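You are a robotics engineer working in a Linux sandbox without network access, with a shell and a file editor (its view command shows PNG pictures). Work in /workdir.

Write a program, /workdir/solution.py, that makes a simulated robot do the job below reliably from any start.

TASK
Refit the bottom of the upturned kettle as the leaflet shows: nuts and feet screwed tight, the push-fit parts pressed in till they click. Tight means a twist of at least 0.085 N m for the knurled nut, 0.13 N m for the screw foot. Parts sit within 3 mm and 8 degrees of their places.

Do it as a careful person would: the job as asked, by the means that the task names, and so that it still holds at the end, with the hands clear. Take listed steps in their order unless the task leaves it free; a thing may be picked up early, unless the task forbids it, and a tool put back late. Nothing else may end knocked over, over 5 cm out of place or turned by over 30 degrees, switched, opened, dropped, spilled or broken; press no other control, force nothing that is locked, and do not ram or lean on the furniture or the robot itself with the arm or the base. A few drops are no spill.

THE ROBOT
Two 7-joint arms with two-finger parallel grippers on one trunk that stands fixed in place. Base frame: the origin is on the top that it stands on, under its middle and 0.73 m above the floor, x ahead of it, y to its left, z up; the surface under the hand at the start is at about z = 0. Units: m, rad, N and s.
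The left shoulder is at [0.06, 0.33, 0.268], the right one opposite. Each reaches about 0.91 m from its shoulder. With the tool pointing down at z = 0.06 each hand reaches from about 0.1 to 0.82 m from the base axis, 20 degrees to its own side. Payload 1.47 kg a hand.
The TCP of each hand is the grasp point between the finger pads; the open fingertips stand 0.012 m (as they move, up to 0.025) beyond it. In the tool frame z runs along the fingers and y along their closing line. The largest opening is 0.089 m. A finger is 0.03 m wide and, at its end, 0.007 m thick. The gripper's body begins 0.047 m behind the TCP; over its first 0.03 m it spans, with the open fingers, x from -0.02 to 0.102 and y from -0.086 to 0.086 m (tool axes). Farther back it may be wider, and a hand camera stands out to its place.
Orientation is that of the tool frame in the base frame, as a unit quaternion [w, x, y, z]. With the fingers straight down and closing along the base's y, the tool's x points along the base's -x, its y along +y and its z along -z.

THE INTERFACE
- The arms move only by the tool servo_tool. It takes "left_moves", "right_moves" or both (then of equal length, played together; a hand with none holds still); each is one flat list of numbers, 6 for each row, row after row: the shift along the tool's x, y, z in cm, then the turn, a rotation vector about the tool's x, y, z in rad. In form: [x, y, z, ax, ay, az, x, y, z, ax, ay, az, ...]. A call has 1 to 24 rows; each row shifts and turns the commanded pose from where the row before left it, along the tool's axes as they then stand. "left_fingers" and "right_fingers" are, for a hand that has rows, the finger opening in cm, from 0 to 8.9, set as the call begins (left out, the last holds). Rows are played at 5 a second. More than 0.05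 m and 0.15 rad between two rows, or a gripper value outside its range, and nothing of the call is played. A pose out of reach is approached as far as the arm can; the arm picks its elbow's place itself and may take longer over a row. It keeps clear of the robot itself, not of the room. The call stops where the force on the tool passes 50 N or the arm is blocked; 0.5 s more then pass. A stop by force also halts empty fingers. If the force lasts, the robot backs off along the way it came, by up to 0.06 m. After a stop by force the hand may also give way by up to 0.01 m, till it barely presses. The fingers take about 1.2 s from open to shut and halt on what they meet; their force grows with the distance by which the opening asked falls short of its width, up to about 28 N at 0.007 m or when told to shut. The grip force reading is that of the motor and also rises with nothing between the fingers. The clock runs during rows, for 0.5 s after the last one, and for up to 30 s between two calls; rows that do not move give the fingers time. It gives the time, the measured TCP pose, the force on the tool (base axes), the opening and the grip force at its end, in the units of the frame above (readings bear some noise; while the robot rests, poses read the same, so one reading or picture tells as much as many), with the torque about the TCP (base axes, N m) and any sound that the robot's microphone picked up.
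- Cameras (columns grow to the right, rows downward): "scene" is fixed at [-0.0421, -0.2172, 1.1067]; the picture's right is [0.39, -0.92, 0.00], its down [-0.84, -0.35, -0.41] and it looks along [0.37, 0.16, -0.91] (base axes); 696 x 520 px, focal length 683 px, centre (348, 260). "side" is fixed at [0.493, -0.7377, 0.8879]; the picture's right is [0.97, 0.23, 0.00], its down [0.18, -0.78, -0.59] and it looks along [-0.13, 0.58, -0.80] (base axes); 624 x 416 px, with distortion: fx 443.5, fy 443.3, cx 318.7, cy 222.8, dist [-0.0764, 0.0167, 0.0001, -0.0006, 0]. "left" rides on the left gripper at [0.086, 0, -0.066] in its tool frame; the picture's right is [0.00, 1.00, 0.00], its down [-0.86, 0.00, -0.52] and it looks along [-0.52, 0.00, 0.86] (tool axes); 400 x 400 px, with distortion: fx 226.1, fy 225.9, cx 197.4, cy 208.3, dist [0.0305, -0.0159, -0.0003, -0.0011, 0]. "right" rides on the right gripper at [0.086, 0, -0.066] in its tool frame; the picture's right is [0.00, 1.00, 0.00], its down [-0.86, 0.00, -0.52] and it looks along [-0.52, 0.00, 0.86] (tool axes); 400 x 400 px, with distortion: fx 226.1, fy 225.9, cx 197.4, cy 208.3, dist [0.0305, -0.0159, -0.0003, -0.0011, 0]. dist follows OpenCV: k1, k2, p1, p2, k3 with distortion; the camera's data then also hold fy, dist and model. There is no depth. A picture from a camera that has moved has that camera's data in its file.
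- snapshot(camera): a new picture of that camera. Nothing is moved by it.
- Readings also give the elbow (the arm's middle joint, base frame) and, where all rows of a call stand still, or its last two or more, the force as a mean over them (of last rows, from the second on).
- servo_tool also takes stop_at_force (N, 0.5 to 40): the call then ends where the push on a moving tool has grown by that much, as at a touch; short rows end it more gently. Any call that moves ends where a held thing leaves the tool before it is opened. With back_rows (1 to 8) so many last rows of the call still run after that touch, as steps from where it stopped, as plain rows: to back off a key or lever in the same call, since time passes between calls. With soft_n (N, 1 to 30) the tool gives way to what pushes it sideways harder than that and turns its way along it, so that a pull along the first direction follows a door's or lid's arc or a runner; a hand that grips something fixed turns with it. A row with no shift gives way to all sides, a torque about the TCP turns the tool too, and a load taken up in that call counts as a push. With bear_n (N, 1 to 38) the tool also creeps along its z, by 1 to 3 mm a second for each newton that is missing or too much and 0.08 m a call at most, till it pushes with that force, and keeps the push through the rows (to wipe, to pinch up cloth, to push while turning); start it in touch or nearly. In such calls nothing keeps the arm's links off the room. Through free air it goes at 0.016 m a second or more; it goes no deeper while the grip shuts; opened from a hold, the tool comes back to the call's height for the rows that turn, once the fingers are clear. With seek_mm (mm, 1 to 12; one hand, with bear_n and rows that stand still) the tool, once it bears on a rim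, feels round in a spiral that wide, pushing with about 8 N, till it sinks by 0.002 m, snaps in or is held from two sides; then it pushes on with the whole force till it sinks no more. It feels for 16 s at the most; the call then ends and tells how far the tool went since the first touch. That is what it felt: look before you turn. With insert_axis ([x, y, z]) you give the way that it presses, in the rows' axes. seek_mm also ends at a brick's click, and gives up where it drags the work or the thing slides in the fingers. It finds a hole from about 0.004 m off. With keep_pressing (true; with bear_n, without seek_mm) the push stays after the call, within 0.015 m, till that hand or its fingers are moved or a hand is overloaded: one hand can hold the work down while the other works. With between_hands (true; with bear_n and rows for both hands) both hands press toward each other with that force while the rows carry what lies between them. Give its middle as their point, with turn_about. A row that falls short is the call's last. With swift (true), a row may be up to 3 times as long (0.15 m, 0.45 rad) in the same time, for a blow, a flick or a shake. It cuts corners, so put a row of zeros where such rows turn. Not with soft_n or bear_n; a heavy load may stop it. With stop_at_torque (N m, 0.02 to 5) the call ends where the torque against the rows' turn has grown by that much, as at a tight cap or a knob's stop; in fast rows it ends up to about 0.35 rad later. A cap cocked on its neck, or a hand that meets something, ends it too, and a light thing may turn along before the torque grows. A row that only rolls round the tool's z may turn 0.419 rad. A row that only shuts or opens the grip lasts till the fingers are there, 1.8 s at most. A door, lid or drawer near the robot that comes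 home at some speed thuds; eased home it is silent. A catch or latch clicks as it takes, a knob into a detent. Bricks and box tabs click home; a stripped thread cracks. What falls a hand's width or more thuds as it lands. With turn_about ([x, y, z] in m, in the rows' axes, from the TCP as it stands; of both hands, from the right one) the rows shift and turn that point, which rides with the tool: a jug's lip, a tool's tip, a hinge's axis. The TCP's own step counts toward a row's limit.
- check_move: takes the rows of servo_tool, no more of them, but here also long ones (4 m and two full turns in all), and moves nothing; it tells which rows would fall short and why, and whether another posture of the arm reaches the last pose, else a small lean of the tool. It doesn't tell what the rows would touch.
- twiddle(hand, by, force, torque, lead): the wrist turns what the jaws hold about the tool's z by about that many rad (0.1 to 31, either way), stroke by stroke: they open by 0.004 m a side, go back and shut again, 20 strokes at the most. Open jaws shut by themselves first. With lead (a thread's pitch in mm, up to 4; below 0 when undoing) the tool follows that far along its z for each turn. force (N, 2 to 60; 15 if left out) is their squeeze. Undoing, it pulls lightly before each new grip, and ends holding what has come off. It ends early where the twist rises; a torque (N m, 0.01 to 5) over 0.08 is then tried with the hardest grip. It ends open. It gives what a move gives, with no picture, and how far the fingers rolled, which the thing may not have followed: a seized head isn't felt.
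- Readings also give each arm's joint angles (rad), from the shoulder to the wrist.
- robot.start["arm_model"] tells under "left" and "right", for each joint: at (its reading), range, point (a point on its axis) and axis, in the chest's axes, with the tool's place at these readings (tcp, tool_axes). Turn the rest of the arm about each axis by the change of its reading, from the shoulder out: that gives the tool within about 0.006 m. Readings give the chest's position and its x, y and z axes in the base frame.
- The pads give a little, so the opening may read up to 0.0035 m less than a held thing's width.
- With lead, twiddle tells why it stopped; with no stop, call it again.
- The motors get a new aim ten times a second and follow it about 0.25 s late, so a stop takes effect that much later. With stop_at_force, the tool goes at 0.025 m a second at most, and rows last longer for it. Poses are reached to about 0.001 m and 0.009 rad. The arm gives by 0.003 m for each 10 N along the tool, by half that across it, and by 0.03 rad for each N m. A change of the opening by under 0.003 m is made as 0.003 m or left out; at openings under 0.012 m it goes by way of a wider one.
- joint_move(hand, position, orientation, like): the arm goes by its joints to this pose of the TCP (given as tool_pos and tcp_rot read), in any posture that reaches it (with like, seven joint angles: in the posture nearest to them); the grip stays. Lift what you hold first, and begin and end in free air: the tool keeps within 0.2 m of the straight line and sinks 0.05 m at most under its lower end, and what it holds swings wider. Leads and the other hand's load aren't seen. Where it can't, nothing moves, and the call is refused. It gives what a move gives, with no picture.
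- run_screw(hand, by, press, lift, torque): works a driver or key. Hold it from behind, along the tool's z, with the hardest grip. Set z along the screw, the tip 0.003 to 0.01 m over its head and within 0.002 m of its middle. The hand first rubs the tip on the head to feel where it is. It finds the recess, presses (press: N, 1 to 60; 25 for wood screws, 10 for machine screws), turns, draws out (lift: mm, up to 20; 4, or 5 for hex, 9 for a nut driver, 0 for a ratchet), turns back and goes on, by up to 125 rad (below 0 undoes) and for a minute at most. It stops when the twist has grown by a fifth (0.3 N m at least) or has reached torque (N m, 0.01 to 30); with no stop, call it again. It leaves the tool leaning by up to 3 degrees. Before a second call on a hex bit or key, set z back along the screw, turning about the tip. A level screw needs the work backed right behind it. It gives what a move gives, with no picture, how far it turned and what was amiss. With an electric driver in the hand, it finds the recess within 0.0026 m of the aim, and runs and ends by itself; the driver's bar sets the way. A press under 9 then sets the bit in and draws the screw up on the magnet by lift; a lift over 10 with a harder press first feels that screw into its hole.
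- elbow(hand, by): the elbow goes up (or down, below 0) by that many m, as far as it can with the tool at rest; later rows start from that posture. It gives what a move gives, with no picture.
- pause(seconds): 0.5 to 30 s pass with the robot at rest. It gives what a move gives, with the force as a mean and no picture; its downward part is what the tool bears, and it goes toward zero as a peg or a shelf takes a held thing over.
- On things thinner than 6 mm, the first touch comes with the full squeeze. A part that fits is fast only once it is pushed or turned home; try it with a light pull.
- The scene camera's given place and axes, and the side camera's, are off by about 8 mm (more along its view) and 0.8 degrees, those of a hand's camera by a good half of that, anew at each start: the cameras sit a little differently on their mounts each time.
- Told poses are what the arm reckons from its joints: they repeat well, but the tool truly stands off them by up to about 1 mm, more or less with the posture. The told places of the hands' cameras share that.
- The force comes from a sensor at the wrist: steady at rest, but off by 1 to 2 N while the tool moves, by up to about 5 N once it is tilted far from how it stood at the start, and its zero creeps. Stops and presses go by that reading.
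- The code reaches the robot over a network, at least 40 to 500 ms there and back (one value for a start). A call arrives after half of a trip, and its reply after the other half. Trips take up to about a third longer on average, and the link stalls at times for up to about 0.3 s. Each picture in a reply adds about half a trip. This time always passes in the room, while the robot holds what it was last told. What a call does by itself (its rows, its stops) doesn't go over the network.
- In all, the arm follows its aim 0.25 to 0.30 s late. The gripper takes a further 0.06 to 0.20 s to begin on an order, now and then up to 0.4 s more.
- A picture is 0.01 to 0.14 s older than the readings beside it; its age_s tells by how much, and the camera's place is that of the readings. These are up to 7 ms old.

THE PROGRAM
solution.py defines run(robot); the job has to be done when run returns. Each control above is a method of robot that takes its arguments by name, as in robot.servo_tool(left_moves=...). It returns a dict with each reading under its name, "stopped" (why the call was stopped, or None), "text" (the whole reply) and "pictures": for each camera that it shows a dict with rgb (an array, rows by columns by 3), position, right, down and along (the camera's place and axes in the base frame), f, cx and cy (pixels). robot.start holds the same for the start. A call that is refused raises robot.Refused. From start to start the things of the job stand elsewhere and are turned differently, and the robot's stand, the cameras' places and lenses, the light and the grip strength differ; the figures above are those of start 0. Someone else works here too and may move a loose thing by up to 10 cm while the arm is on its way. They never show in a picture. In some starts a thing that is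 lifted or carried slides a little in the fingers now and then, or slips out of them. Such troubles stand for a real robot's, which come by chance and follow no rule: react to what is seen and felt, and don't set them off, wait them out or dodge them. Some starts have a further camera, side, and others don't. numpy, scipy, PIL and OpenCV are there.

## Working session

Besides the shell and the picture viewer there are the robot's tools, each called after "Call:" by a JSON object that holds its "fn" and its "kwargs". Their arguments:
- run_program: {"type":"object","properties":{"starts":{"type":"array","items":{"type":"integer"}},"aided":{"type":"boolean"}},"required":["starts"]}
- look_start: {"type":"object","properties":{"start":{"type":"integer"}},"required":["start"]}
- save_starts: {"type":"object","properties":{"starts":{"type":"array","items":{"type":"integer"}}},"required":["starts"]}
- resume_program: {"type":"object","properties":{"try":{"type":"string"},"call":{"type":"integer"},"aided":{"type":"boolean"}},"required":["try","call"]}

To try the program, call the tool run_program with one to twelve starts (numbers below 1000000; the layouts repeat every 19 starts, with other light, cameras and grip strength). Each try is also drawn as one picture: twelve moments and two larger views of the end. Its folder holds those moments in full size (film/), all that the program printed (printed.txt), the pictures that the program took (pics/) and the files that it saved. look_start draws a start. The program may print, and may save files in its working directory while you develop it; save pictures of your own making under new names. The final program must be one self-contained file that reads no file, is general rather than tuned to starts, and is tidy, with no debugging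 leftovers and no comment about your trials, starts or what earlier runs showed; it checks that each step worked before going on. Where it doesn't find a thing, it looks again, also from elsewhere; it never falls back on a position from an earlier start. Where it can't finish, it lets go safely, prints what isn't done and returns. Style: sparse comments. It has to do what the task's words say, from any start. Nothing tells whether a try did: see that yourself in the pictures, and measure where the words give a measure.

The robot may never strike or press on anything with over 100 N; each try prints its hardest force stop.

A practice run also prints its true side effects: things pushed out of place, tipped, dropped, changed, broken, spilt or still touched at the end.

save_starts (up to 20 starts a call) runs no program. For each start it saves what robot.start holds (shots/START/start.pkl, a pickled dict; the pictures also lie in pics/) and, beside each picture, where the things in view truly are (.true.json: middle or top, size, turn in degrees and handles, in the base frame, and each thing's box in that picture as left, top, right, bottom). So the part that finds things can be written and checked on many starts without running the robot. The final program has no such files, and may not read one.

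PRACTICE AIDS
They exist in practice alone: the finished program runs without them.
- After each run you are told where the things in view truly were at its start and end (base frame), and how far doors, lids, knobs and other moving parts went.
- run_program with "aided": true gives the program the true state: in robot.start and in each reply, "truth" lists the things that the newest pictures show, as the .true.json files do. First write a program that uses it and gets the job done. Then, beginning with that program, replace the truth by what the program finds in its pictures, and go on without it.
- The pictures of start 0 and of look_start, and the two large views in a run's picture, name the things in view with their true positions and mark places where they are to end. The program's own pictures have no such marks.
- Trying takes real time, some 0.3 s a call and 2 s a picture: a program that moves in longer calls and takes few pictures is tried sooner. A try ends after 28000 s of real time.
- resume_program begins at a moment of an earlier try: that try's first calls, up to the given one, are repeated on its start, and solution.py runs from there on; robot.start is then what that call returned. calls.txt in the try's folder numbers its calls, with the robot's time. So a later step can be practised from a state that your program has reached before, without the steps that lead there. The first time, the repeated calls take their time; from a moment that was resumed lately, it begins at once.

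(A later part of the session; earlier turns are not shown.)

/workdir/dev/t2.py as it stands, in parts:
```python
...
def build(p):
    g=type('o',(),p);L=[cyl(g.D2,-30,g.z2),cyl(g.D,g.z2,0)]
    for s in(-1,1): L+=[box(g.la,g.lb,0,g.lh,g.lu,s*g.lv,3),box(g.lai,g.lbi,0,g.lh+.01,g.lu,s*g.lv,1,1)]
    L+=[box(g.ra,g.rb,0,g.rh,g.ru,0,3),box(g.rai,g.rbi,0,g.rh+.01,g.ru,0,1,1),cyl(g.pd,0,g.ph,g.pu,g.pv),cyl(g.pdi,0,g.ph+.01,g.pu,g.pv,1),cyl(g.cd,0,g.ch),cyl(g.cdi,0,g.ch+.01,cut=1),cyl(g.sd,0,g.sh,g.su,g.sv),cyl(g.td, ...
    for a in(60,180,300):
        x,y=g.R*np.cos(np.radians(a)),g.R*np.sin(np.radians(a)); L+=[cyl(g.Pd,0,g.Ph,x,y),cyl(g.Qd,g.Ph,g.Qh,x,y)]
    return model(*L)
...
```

```bash
cd /workdir && cat dev/build.sh && cat > dev/final.sh <<'E'
#!/bin/bash
cd /workdir/dev; ./build.sh src/*.py; sed -i '/# DEV/d' ../solution.py; python3 -m py_compile ../solution.py; wc -l ../solution.py
E
chmod +x dev/final.sh && dev/final.sh && sed -n 1,590p solution.py
```

```text
#!/bin/bash
# build.sh [extra files...] : concatenates the sources into solution.py
cd /workdir/dev
cat "$@" > /workdir/solution.py
python3 -m py_compile /workdir/solution.py && rm -rf /workdir/__pycache__; wc -l /workdir/solution.py
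2452 /workdir/solution.py
2415 ../solution.py
"""Refits the bottom of the upturned kettle in the order of the leaflet.

Poses are 4x4 matrices in metres; shapes are written in millimetres.
"""
import copy
import itertools

import cv2
import numpy as np
from scipy import ndimage, optimize, spatial
from scipy.sparse import csgraph
from scipy.spatial.transform import Rotation

MM = 0.001
DEG = np.pi / 180
UP = np.array([0.0, 0.0, 1.0])


class Trouble(Exception):
    """Something went wrong that another try may mend."""


class Lost(Trouble):
    """Another try would not help."""


# ---------------------------------------------------------------- geometry

def frame(place=(0, 0, 0), turn=(0, 0, 0)):
    T = np.eye(4)
    T[:3, :3] = cv2.Rodrigues(np.array(turn, float))[0]
    T[:3, 3] = place
    return T


def at(x=0.0, y=0.0, z=0.0, yaw=0.0):
    return frame((x, y, z), (0, 0, yaw))


def spin(x=0.0, y=0.0, z=0.0):
    return frame(turn=(x, y, z))


def inv(T):
    out = np.eye(4)
    out[:3, :3] = T[:3, :3].T
    out[:3, 3] = -T[:3, :3].T @ T[:3, 3]
    return out


def carry(T, points):
    return np.asarray(points) @ np.swapaxes(T[..., :3, :3], -1, -2) + (T[..., None, :3, 3] if T.ndim > 2 else T[:3, 3])


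def moved(T, by):
    out = T.copy()
    out[..., :3, 3] += by
    return out


def turn_of(T):
    return Rotation.from_matrix(T[:3, :3]).as_rotvec()


def heading(T, axis=0):
    return np.arctan2(T[1, axis], T[0, axis])


def wrap(angle, period=2 * np.pi):
    return (angle + period / 2) % period - period / 2


def size(v):
    return np.linalg.norm(v, axis=-1)


def apart(A, B):
    return size(A[:3, 3] - B[:3, 3])


DOWN = spin(y=np.pi)


def disc(d, z0, z1, x=0, y=0, cut=0):
    return x, y, d / 2, d / 2, d / 2, z0, z1, cut


def slab(a, b, z0, z1, x=0, y=0, r=0.3, cut=0):
    return x, y, a / 2, b / 2, r, z0, z1, cut


def shape(*prisms):
    """A body made of upright prisms with rounded corners; a cut takes away from those before it."""
    out = np.array(prisms, float)
    out[:, :7] *= MM
    return out


def depth(body, points):
    """Signed distance of points from a shape."""
    px, py, pz = points[..., 0], points[..., 1], points[..., 2]
    out = np.full(px.shape, 9.0)
    for x, y, hx, hy, r, z0, z1, cut in body:
        if hx == hy == r:
            side = np.hypot(px - x, py - y) - r
        else:
            a, b = np.abs(px - x) - hx + r, np.abs(py - y) - hy + r
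            side = np.hypot(np.maximum(a, 0), np.maximum(b, 0)) + np.minimum(np.maximum(a, b), 0) - r
        end = np.maximum(z0 - pz, pz - z1)
        d = np.hypot(np.maximum(side, 0), np.maximum(end, 0)) + np.minimum(np.maximum(side, end), 0)
        out = np.maximum(out, -d) if cut else np.minimum(out, d)
    return out


def bounds(body):
    body = body[body[:, 7] == 0]
    return (np.r_[(body[:, :2] - body[:, 2:4]).min(0), body[:, 5].min()],
            np.r_[(body[:, :2] + body[:, 2:4]).max(0), body[:, 6].max()])


def clearance(solids, centres, radii, far=0.06):
    """Least gap between balls (poses x balls x 3) and solids [(pose, shape)], for each pose."""
    out = np.full(centres.shape[:2], far)
    radii = np.broadcast_to(radii, out.shape)
    for pose, body in solids:
        local = carry(inv(pose), centres)
        low, high = bounds(body)
        near = np.maximum(low - local, local - high).max(-1) - radii < far
        if near.any():
            out[near] = np.minimum(out[near], depth(body[body[:, 7] == 0], local[near]) - radii[near])
    return out.min(1)


# ---------------------------------------------------------------- the robot's body

CAMERA = np.array([0.086, 0.0, -0.066])
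PAD = 15.5 * MM

# Balls round the links with the arm straight up: link, ahead, outward, up, radius.
LINKS = np.array([
    (0, 0, 0, 20, 64), (0, 0, 0, 95, 56), (0, 0, 0, 165, 56), (1, 0, 0, 225, 56), (1, 0, 0, 272, 58),
    (2, 0, -80, 275, 58), (2, 0, -80, 365, 58), (2, 0, -20, 385, 55), (2, 0, 0, 450, 50),
    (3, 10, -10, 505, 52), (3, 52, -30, 561, 56),
    (4, 52, 55, 561, 54), (4, 5, 55, 605, 54), (4, -30, 55, 635, 54),
    (4, -25, 0, 650, 50), (4, -25, 0, 705, 48), (4, -25, 0, 755, 48),
    (5, -25, 45, 805, 40), (5, -25, 72, 855, 40), (5, -25, 72, 905, 46),
    (6, -25, 0, 903, 50), (6, -65, 0, 903, 50), (6, -101, 0, 880, 50), (6, -101, 0, 935, 48), (6, -101, 0, 985, 44)])


def fingertip(opening):
    """How far the fingertips stand beyond the TCP."""
    swing = 0.035465 - (0.0889 - opening) / 2
    return np.sqrt(0.055 ** 2 - swing ** 2) - 0.03004


def finger_balls(opening, fine=True):
    tip, gap = fingertip(opening) / MM, opening / 2 / MM
    if fine:
        rows = [(x, gap + y, tip - z, 1) for x in np.linspace(-14.5, 14.5, 7)
                for y, z in ((1, 1), (6, 1), (1, 6), (6, 6), (1, 12), (13, 12), (1, 19), (13, 19), (13, 27), (13, 36))]
    else:
        rows = [(x, gap + y, tip - z, r) for x in (-9, 9) for y, z, r in ((4, 6, 9), (7, 20, 11), (7, 36, 11))]
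    return np.array([(x, s * y, z, r) for s in (-1, 1) for x, y, z, r in rows]) * MM


def palm_balls(opening):
    gap = opening / 2 / MM
    rows = [(0, s * y, z, r) for s in (-1, 1) for y, z, r in ((gap + 12, -28, 19), (gap * 0.7 + 33, -46, 22), (gap * 0.8 + 30, -66, 22))]
    rows += [(x, y, z, 17) for x in (-17, 17) for y in (-34, 0, 34) for z in (-63, -95, -130)]
    rows += [(93, 0, -80, 20), (70, 0, -99, 12), (48, 0, -114, 12), (0, 0, -150, 45)]
    rows += [(-46, y, z, 15) for y in (-10, 10) for z in (-93, -108)]
    return np.array(rows) * MM


class Arm:
    def __init__(self, name, start):
        model = start["arm_model"][name]
        self.name = name
        self.side = 1 if name == "left" else -1
        chest = np.array(start["chest position"])
        self.zero = np.array(model["at"])
        self.low, self.high = np.array(model["range"]).T
        self.pivots = np.array(model["point"]) + chest
        self.axes = np.array(model["axis"]) / size(np.array(model["axis"]))[:, None]
        self.rest = at(*(np.array(model["tcp"]) + chest))
        self.rest[:3, :3] = Rotation.from_matrix(np.array(model["tool_axes"]).T).as_matrix()
        self.skews = np.array([np.cross(np.eye(3), axis) for axis in self.axes])
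        self.base = self.pivots[0] * (1, 1, 0)
        upright = self.chain(np.zeros((1, 7)))[0]
        self.balls = np.array([carry(inv(upright[link]), self.base + np.array([x, self.side * y, z]) * MM)
                               for link, x, y, z, _ in LINKS])
        self.radii = LINKS[:, 4] * MM
        self.lens = np.eye(4)
        self.load = np.zeros((0, 4))
        self.q = self.pose = self.opening = self.force = self.torque = self.parking = self.held = None

    def hold(self, thing):
        """Notes what is between the fingers, with its pose in the tool's frame."""
        self.held, rims = thing, [np.zeros((0, 3))]
        for prism in thing.kind.body[thing.kind.body[:, 7] == 0] if thing else []:
            rim = outline(prism, 0.02)[0][::1 if prism[2] > 0.02 else 3]
            rims += [carry(thing.pose, np.c_[rim, np.full(len(rim), z)]) for z in prism[5:7]]
        self.load = np.insert(np.vstack(rims), 3, 3 * MM, axis=1)

    def chain(self, Q):
        angle = (Q - self.zero)[..., None, None]
        steps = np.tile(np.eye(4), (len(Q), 7, 1, 1))
        R = np.eye(3) + np.sin(angle) * self.skews + (1 - np.cos(angle)) * (self.skews @ self.skews)
        steps[..., :3, :3] = R
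        steps[..., :3, 3] = self.pivots - (R @ self.pivots[..., None])[..., 0]
        out = np.tile(np.eye(4), (len(Q), 8, 1, 1))
        for i in range(7):
            out[:, i + 1] = out[:, i] @ steps[:, i]
        return out

    def tool(self, Q):
        return self.chain(Q)[:, 7] @ self.rest

    def link_centres(self, chain):
        T = chain[:, LINKS[:, 0]]
        return (T[..., :3, :3] @ self.balls[..., None])[..., 0] + T[..., :3, 3]

    def solve(self, goals, seeds, rounds=14):
        """Joint angles for tool poses, keeping each seed's upper-arm twist; also which of them are good."""
        Q = np.array(seeds, float)
        free = [0, 1, 3, 4, 5]
        for _ in range(rounds):
            chain = self.chain(Q)
            T = chain[:, 7] @ self.rest
            z = T[:, :3, 2]
            error = np.c_[goals[:, :3, 3] - T[:, :3, 3], 0.3 * (goals[:, :3, 2] - z)]
            joints = chain[:, free]
            axes = (joints[..., :3, :3] @ self.axes[free, :, None])[..., 0]
            pivots = (joints[..., :3, :3] @ self.pivots[free, :, None])[..., 0] + joints[..., :3, 3]
            J = np.concatenate([np.cross(axes, T[:, None, :3, 3] - pivots), 0.3 * np.cross(axes, z[:, None])], -1)
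            step = np.linalg.solve(J @ J.transpose(0, 2, 1) + 2e-5 * np.eye(5), J @ error[..., None])[..., 0]
            Q[:, free] += step * np.minimum(1, 0.6 / (np.abs(step).max(1, keepdims=True) + 1e-9))
            Q[:, [0, 4]] = wrap(Q[:, [0, 4]])
            Q[:, :6] = np.clip(Q[:, :6], self.low[:6], self.high[:6])
        T = self.tool(Q)
        roll = np.arctan2((goals[:, :3, 0] * T[:, :3, 1]).sum(1), (goals[:, :3, 0] * T[:, :3, 0]).sum(1))
        Q[:, 6] = wrap(Q[:, 6] - self.side * roll)
        exact = (size(goals[:, :3, 3] - T[:, :3, 3]) < 0.5 * MM) & (size(goals[:, :3, 2] - T[:, :3, 2]) < 0.003)
        return Q, exact & (self.slack(Q) > 0.04)

    def slack(self, Q):
        return np.minimum(Q - self.low, self.high - Q).min(-1)

    def seeds(self, goal):
        reach = goal[:3, 3] - 0.2 * goal[:3, 2] - self.base
        bearing = -self.side * np.arctan2(reach[1], reach[0])
        wrists = [(0, 1.0)] if goal[2, 2] < -0.95 else [(0, 1.0), (0, -0.7), (1.3, 0.9), (-1.3, 0.9)]
        return [(bearing - twist, -0.2, twist, 2.2, roll, bend, 0)
                for twist in (0, 0.35, 0.7, 1.1, -0.4, -0.9) for roll, bend in wrists]


# ---------------------------------------------------------------- moving

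TABLE = (at(), shape(slab(4000, 4000, -100, 0)))
CAMERA_STAND = [
    (at(), shape(disc(104, 0, 48), disc(70, 0, 80), slab(170, 60, 72, 108, x=-2))),
    (frame((-0.005, 0, 0.09), (0, -17 * DEG, 0)), shape(slab(60, 50, 0, 900)))]
TRAVEL_GAP = 14 * MM


class Body:
    """The two arms, and what they have to keep clear of."""

    def __init__(self, robot):
        self.robot = robot
        self.arms = [Arm(name, robot.start) for name in ("left", "right")]
        self.room = list(CAMERA_STAND)
        self.random = np.random.default_rng(1)
        self.clicks = self.knocks = 0
        self.read(robot.start)

    def read(self, reply):
        self.reply = reply
        self.clicks += "snap" in str(reply.get("heard"))
        for arm in self.arms:
            w, x, y, z = reply[arm.name + "_tcp_rot"]
            arm.pose = at(*reply[arm.name + "_tool_pos"])
            arm.pose[:3, :3] = Rotation.from_quat([x, y, z, w]).as_matrix()
            arm.q = np.array(reply[arm.name + "_joint angles"])
            arm.opening = float(np.clip(reply[arm.name + "_gripper_width"], 0, 0.0889))
            arm.force = np.array(reply[arm.name + "_ft_force"])
            arm.torque = np.array(reply[arm.name + "_torque"])

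    def call(self, control, **arguments):
        self.read(getattr(self.robot, control)(**arguments))
        return self.reply

    def other(self, arm):
        return self.arms[arm is self.arms[0]]

    def solids(self):
        return [TABLE]

    def hand_gap(self, arm, poses, opening):
        balls = np.vstack([finger_balls(opening, fine=False), palm_balls(opening), arm.load])
        return clearance(self.room + self.solids(), carry(poses, balls[:, :3]), balls[:, 3])

    def gaps(self, arm, Q, opening=None, now=False):
        """Clearance of the links and of the hand with its load; the other arm is as now, or parked."""
        opening = arm.opening if opening is None else opening
        chain = arm.chain(Q)
        links = arm.link_centres(chain)
        balls = np.vstack([finger_balls(opening, fine=False), palm_balls(opening), arm.load[::4]])
        tools = chain[:, 7] @ arm.rest
        hand = carry(tools, balls[:, :3])
        wary = arm.radii + (0.012 + 0.008 * self.knocks) * np.isin(LINKS[:, 0], (3, 4, 5))
        link_gap = np.minimum(clearance(self.room, links[:, 5:], wary[5:]), clearance(self.solids(), links[:, 5:], arm.radii[5:]))

        other = self.other(arm)
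        chain = other.chain(np.array([other.q if now or other.parking is None else other.parking]))
        theirs = np.vstack([other.link_centres(chain)[0], carry(chain[0, 7] @ other.rest, [(0, 0, -0.09), (0, 0, -0.03), *other.load[:, :3]])])
        their_radii = np.r_[other.radii, 0.115, 0.09, other.load[:, 3] + 0.01]
        mine = np.concatenate([links, hand], 1)
        radii = np.r_[arm.radii, balls[:, 3]]
        across = size(mine[:, 5:, None] - theirs) - radii[5:, None] - their_radii
        own = size(mine[:, 18:, None] - mine[:, None, :8]) - radii[18:, None] - radii[:8]
        wrist = size(hand[:, :, None] - links[:, None, 14:20]) - balls[:, 3, None] - arm.radii[14:20]
        link_gap = np.minimum(link_gap, np.minimum(across.min((1, 2)) - 0.005, own.min((1, 2)) + 0.005))
        return np.minimum(link_gap, wrist.min((1, 2)) + 0.02), self.hand_gap(arm, tools, opening)

    def postures(self, arm, goals, opening=None, follow=None):
        """For each tool pose the best posture and its cost; follow holds poses to go on to from there."""
        seeds = [arm.seeds(T) for T in goals]
        owner = np.repeat(np.arange(len(goals)), [len(s) for s in seeds])
        Q, good = arm.solve(np.array(goals)[owner], np.vstack(seeds))
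        Q, owner = Q[good], owner[good]
        best, costs = np.zeros((len(goals), 7)), np.full(len(goals), np.inf)
        if not len(Q):
            return best, costs
        cost = self.strain(arm, Q, opening)
        for poses in follow or []:
            onward, good = arm.solve(np.array(poses)[owner], Q, 5)
            good &= np.abs(onward - Q).max(1) < 0.7
            cost = np.where(good, np.maximum(cost, self.strain(arm, onward, opening)), np.inf)
        cost = cost + 0.12 * size((Q - arm.q) * (1, 1, 1, 1, 1, 1, 0.5))
        for i in np.argsort(-cost):
            best[owner[i]], costs[owner[i]] = Q[i], cost[i]
        return best, costs

    def strain(self, arm, Q, opening):
        gap = np.concatenate([self.gaps(arm, Q[i:i + 100], opening)[0] for i in range(0, len(Q), 100)])
        cost = (0.15 * Q[:, 2] ** 2 + 0.12 * Q[:, 4] ** 2 + 3 * np.maximum(np.abs(Q[:, 4]) - 2, 0) + 60 * np.maximum(0.05 - gap, 0)
                + 8 * np.maximum(0.35 - arm.slack(Q), 0) + 3 * np.maximum(0.8 - Q[:, 3], 0)
                + 4 * np.maximum(0.35 - np.abs(Q[:, 5]), 0) + 2.5 * np.maximum(np.abs(Q[:, 0] + Q[:, 2] - 0.25) - 1, 0))
        return np.where(gap > 0.016, cost, np.inf)

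    def route(self, arm, goal, wide=0):
        """Postures to pass on the way to a goal posture: the shortest way through a small road map."""
        ends = np.array([arm.q, goal])
        poses, seeds = [], []
        for q, T in zip(ends, arm.tool(ends)):
            aside = self.random.normal(0, 0.02, (4, 3))
            for step in [UP * rise for rise in (0.04, 0.1, 0.18, 0.27)] + [*(aside + UP * 0.06), -0.04 * T[:3, 2], -0.1 * T[:3, 2]]:
                poses.append(moved(T, step))
                seeds.append(q)
        for share in np.linspace(0, 1, 36):
            q = arm.q + (goal - arm.q) * share + self.random.normal(0, 0.25, 7)
            inward = self.random.uniform(-0.2, 1.3) if self.random.random() < 0.5 else q[0] + q[2]
            bearing, reach = -arm.side * inward, self.random.uniform(0.26, 0.5)
            place = arm.base + (reach * np.cos(bearing), reach * np.sin(bearing), self.random.uniform(0.28, 0.42))
            poses.append(at(*place) @ DOWN)
            seeds.append((inward - q[2], -0.3, q[2], 2.2, 0, 1.2, 0))
        Q, good = arm.solve(np.array(poses), seeds)
        Q[-36:, 6] = np.linspace(arm.q[6], goal[6], 36)
        Q = Q[good]
        wrists = Q[self.random.integers(len(Q), size=wide)]
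        wrists[:, 4:] = arm.q[4:] + (goal - arm.q)[4:] * self.random.random((wide, 3))
        Q = np.vstack([Q, wrists])
        nodes = np.vstack([ends, Q[np.minimum(*self.gaps(arm, Q, now=True)) > TRAVEL_GAP]])
        length = np.abs(nodes[:, None] - nodes).max(-1) + 0.3 * size(nodes[:, None] - nodes) + 0.7
        checked = set()
        while True:
            total, before = csgraph.dijkstra(length, indices=0, return_predecessors=True)
            if not np.isfinite(total[1]):
                return nodes[:0]
            way = [1]
            while way[0]:
                way.insert(0, before[way[0]])
            for leg in zip(way, way[1:]):
                if leg not in checked and not self.passable(arm, *nodes[list(leg)]):
                    length[leg] = np.inf
                    break
                checked.add(leg)
            else:
                return nodes[way[1:]]

    def passable(self, arm, q0, q1):
        share = np.linspace(0, 1, int(np.abs((q1 - q0) * (1, 1, 1, 1, 0.6, 0.6, 0.3)).max() / 0.035) + 4)[:, None]
        Q = q0 + (q1 - q0) * share
        path = arm.tool(Q)[:, :3, 3]
        lower = min(path[[0, -1], 2])
        if size(path - path[0] - (path[-1] - path[0]) * share).max() > 0.15 or path[:, 2].min() < lower - np.clip(lower - 0.15, 0.006, 0.035):
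            return False
        gap = np.minimum(*self.gaps(arm, Q, now=True))
        from_ends = np.minimum(gap[0] + 0.15 * size(path - path[0]), gap[-1] + 0.15 * size(path - path[-1]))
        return bool((gap > np.minimum(TRAVEL_GAP + 0.006, from_ends - 0.003)).all())

    def travel(self, arm, goal, posture=None):
        if posture is None:
            (posture,), (cost,) = self.postures(arm, [goal])
            if not np.isfinite(cost):
                raise Trouble("out of reach of the %s arm" % arm.name)
        for wide in 0, 0, 30, 60, 90, 120:
            way = self.route(arm, posture, wide)
            for q, T in zip(way, [*arm.tool(way)[:-1], goal]):
                if not self.swing(arm, q, T) or np.abs(arm.q - q).max() > 0.2:
                    break
            if apart(arm.pose, goal) < 0.005 and size(turn_of(inv(arm.pose) @ goal)) < 0.05:
                return
        raise Trouble("no free way for the %s arm" % arm.name)

    def swing(self, arm, q, pose, halvings=2):
        x, y, z, w = Rotation.from_matrix(pose[:3, :3]).as_quat().tolist()
        try:
            reply = self.call("joint_move", hand=arm.name, position=pose[:3, 3].tolist(), orientation=[w, x, y, z], like=q.tolist())
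        except self.robot.Refused:
            middle = (arm.q + q) / 2
            return halvings and self.swing(arm, middle, arm.tool(middle[None])[0], halvings - 1) and self.swing(arm, q, pose, halvings - 1)
        if reply["stopped"]:
            self.knocks += 2 if "force" in reply["stopped"] else "blocked" in reply["stopped"]
            raise (Lost if self.knocks > 3 else Trouble)(reply["stopped"])
        return True

    def slide(self, arm, goal, opening=None, step=0.02, turn=0.12, rest=0, **options):
        """A straight move of the tool from where it is."""
        change = inv(arm.pose) @ goal
        twist = turn_of(change)
        count = int(np.clip(np.ceil(max(size(change[:3, 3]) / step, size(twist) / turn)), 1, 24 - rest))
        rows = [np.r_[100 * change[:3, 3] / count @ spin(*twist * i / count)[:3, :3], twist / count] for i in range(count)]
        return self.play(arm, rows + [np.zeros(6)] * rest, opening, **options)

    def play(self, arm, rows, opening=None, **options):
        options[arm.name + "_moves"] = np.ravel(rows).astype(float).tolist()
        if opening is not None:
            options[arm.name + "_fingers"] = float(np.clip(100 * opening, 0, 8.9))
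        return self.call("servo_tool", **options)

    def nudge(self, arm, by):
        return self.play(arm, np.r_[100 * by @ arm.pose[:3, :3], 0, 0, 0])

    def fingers(self, arm, opening):
        return self.play(arm, np.zeros(6), opening)

    def settle(self, arm, goal):
        for _ in range(3):
            if apart(arm.pose, goal) < 0.45 * MM and size(turn_of(inv(arm.pose) @ goal)) < 0.012:
                break
            self.slide(arm, goal, rest=1)

    def plan_parking(self):
        Q = np.array([(inward, -0.45, 0, 1.35, 0, 2.2, 0) for inward in (0, 0.15, 0.3, 0.5)])
        for arm in self.arms:
            arm.parking = Q[np.argmax(np.minimum(np.minimum(*self.gaps(arm, Q)), 0.04))]

    def park(self, arm):
        if np.abs(arm.q - arm.parking)[:6].max() > 0.2:
            q = np.r_[arm.parking[:6], np.clip(arm.q[6], -1.5, 1.5)]
            self.travel(arm, arm.tool(q[None])[0], q)


# ---------------------------------------------------------------- the things of the job

def ring_of_posts(d, z0, z1, cut=0):
    return [disc(d, z0, z1, 61 * np.cos(a), 61 * np.sin(a), cut) for a in np.radians([60, 180, 300])]


KETTLE_TOP = 0.1547
LEAFLET_LEAN = spin(y=29 * DEG)
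LEAFLET = shape(slab(0.6, 430, 0, 305))

# The kettle's frame lies in the middle of its plate, x towards the handle.
KETTLE = shape(
    disc(143.5, -12, -1.7), disc(132, -1.7, 0),
    slab(15.4, 11.6, 0, 5, -30, 15, 3), slab(11, 7, 0, 5.1, -30, 15, 1, cut=1),
    slab(15.4, 11.6, 0, 5, -30, -15, 3), slab(11, 7, 0, 5.1, -30, -15, 1, cut=1),
    slab(21.2, 15.6, 0, 6, 56, 0, 3), slab(17.5, 11.2, 0, 6.1, 56, 0, 1, cut=1),
    disc(13.5, 0, 6, 31, 21), disc(9.2, 0, 6.1, 31, 21, cut=1), disc(21.8, 0, 2.8), disc(18.5, 0, 2.9, cut=1),
    disc(5.2, 0, 12.7, 31, -21), disc(4, 0, 23.5, 0, 35), disc(4, 0, 23.5, 0, -35),
    *ring_of_posts(10, 0, 31.5), *ring_of_posts(4.8, 31.5, 43.2))
KETTLE_BULK = shape(disc(144, -155, -12), slab(48, 24, -140, 0, x=88),
                    slab(204, 168, -155, -143, x=17), slab(45, 70, -155, -75, x=95))
KETTLE_HULL = np.vstack([KETTLE_BULK, shape(disc(147, -12, 45), slab(36, 24, 0, 30, x=84))])
UPRIGHT, FLIPPED, ON_FACE, ON_BACK, ON_END = np.eye(4), spin(x=np.pi), spin(x=np.pi / 2), spin(x=-np.pi / 2), spin(y=np.pi / 2)
ROUND = np.arange(24) * 15 * DEG


class Kind:
    """A sort of part.

    rests: the ways it can lie, each with the turn (degrees) that repeats its look; trim: prisms of another paint;
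    pinches: prisms to hold it by, each with the axes that the fingers may close along (r: any radius).
    """

    def __init__(self, name, paint, prisms, rests, pinches, trim=None):
        self.name, self.paint, self.body = name, paint, shape(*prisms)
        self.paints = [(trim or {}).get(i, paint) for i in range(len(prisms))]
        self.pinches = [(shape(prism), axes) for prism, axes in pinches]
        low, high = bounds(self.body)
        self.middle, self.extent = (low + high) / 2, high - low
        if max(self.extent) < 0.027:
            self.pinches.append((shape(slab(8, 6, 0, high[2] / MM)), "z"))
        self.rests = [(self.resting(turn), period * DEG) for turn, period in rests]
        self.period = self.rests[0][1]

    def resting(self, turn):
        body, down = self.body[self.body[:, 7] == 0], -turn[2, :3]
        lowest = (body[:, :2] @ down[:2] + (body[:, 2:4] - body[:, 4:5]) @ np.abs(down[:2]) + body[:, 4] * size(down[:2])
                  + (body[:, 5:7] * down[2]).max(1)).max()
        return at(z=lowest - down @ self.middle) @ turn @ at(*-self.middle)


def tube(name, paint, outer, inner, height):
    return Kind(name, paint, [disc(outer, 0, height), disc(inner, -1, height + 1, cut=1)],
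                [(UPRIGHT, 0), (ON_FACE, 180)], [(disc(outer, 0, height), "r")])


def link(paint):
    return Kind(paint + " link", paint, [slab(10, 6, 0, 8, r=1), slab(14, 12, 8, 23, r=1)],
                [(UPRIGHT, 180), (ON_FACE, 360), (ON_END, 360), (FLIPPED, 180)], [(slab(14, 12, 8, 23), "xy")], {0: "brass"})


ANY_WAY = [(UPRIGHT, 0), (ON_FACE, 360), (FLIPPED, 0)]
SPACER = tube("ceramic spacer", "white", 12, 4.6, 14)
PIPE = tube("steam pipe", "green", 12, 7, 26)
NUT = tube("knurled nut", "brass", 14, 4.7, 10.6)
SEAL = tube("coupler seal", "rubber", 31, 22, 10.7)
BLUE_LINK, RED_LINK = link("blue"), link("red")
CUT_OUT = Kind("thermal cut-out", "brown", [disc(17, 0, 3), disc(17.6, 3, 13)], ANY_WAY, [(disc(17.6, 3, 13), "r")], {0: "brass"})
PILOT = Kind("pilot light", "amber", [disc(8, 0, 8), disc(12, 8, 22.5)], ANY_WAY[:2], [(disc(12, 8, 22), "r")], {0: "brass"})
CONTROL = Kind("kettle control", "dark", [slab(28, 86, 0, 3.7, r=7.3), disc(21.8, 3.7, 29), disc(16.4, 29, 29.1),
                                          disc(4.6, -1, 4, 0, 35, cut=1), disc(4.6, -1, 4, 0, -35, cut=1)],
               [(UPRIGHT, 180), (ON_END, 360), (FLIPPED, 180)], [(disc(21.8, 8, 29), "r")], {2: "brass"})
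SWITCH_ARM = Kind("switch arm", "white", [slab(51, 10, 10, 19, -10.5), slab(21, 10, 0, 19, 25.5), slab(16, 9, 0, 10, -8), slab(6, 6, 19, 25, 26)],
                  [(UPRIGHT, 360), (ON_FACE, 360), (ON_BACK, 360), (FLIPPED, 360)], [(slab(16, 10, 0, 19, -8), "yz"), (slab(72, 10, 10, 19), "x")])
COVER = Kind("bottom cover", None, [disc(146.6, 0, 35), slab(40, 20, 35, 35.1, -12, 38), disc(35.6, 35, 44), disc(24, 20, 45, cut=1),
                                    disc(10, 30, 36, 33, -28, cut=1), *ring_of_posts(5.6, 30, 36, cut=1)],
             [(UPRIGHT, 360), (FLIPPED, 360)], [(disc(35.6, 35, 44), "r")])
COVER_MARKS = COVER.body[[1, 4, 5, 6, 7]]
HOLLOW_COVER = np.vstack([COVER.body[[0, 2, 3]], shape(disc(141, -1, 31.5, cut=1))])
FOOT = Kind("screw foot", "beige", [disc(18.6, 0, 12), disc(16.8, 12, 14.6), disc(5.4, -1, 9, cut=1)], ANY_WAY, [(disc(18.6, 0, 12), "r")])
PADDLE = Kind("switch paddle", "red", [disc(20, 0, 8), slab(19.6, 19.6, 8, 11.7, r=1.5), slab(7, 7, -1, 7, cut=1)],
              [(UPRIGHT, 90), (ON_FACE, 360), (FLIPPED, 90)], [(slab(20, 20, 0, 11.7), "xy")])
VENT = Kind("vent cap", "white", [disc(9, 0, 5), disc(16, 5, 13.5)], ANY_WAY, [(disc(16, 5, 13.5), "r")])
HOLDER = Kind("holder", "wood", [slab(160, 40, 0, 9.5, r=1), *[slab(17, 14, 9.5, 16, x, 0, 3) for x in (-55, 0, 55)]], [(UPRIGHT, 180)], [])
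LINK_KINDS = (BLUE_LINK, RED_LINK)
SNUG = (PIPE, PILOT, VENT)
STUBBY = {SPACER, CUT_OUT, NUT, FOOT, PADDLE, VENT}
TUBES = (SPACER, PIPE, NUT, SEAL)
KINDS = [SPACER, CUT_OUT, BLUE_LINK, RED_LINK, PIPE, PILOT, CONTROL, NUT, SEAL, SWITCH_ARM, FOOT, PADDLE, VENT, HOLDER]


class Step:
    """Where a part goes on the kettle, and how (all in mm).

    tip: where the fingertips hold it, over its underside; meets: how far over its seat it meets what guides it;
    sinks: how far over its seat it stops by itself; finish: what has to be done from there.
    """

    def __init__(self, kind, seat, tip, meets, sinks, finish, pitch=0, twist=0):
        self.kind, self.seat, self.finish = kind, at(*np.multiply(seat, MM)), finish
        self.tip, self.meets, self.sinks, self.pitch, self.twist = tip * MM, meets * MM, sinks * MM, pitch * MM, twist


STEPS = [
    *[Step(SPACER, (0, y, 0), 7.5, 23.5, 0, "lay") for y in (35, -35)],
    Step(CUT_OUT, (0, 0, 0), 5, 2.8, 0, "lay"),
    Step(BLUE_LINK, (-30, 15, 0), 11, 5, 1.3, "click"),
    Step(RED_LINK, (-30, -15, 0), 11, 5, 1.3, "click"),
    Step(PIPE, (31, -21, 0), 15, 12.7, 0, "work_on"),
    Step(PILOT, (31, 21, 0), 12, 6, 1.3, "click"),
    Step(CONTROL, (0, 0, 14), 16, 9.5, 0, "lay"),
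    *[Step(NUT, (0, y, 17.7), 3, 6, 4, "screw", pitch=0.7, twist=0.14) for y in (35, -35)],
    Step(SEAL, (0, 0, 17.7), 4, 25.3, 25.3, "slip_over"),
    Step(SWITCH_ARM, (64, 0, 0), 9, 6, 1.3, "click"),
    Step(COVER, (0, 0, 0), 37, 14, 0, "lay"),
    *[Step(FOOT, (x, y, 35), 3, 8.2, 4.6, "screw", pitch=0.8, twist=0.21) for x, y in ((-61, 0), (30.5, 52.8), (30.5, -52.8))],
    Step(PADDLE, (90, 0, 18.3), 3, 6.7, 1.3, "click"),
    Step(VENT, (33, -28, 31.1), 7, 3.9, 1.3, "click")]


# ---------------------------------------------------------------- matching shapes to pictures

def hand_solids(arm):
    gap, tip = arm.opening / 2 / MM, fingertip(arm.opening) / MM
    prisms = []
```

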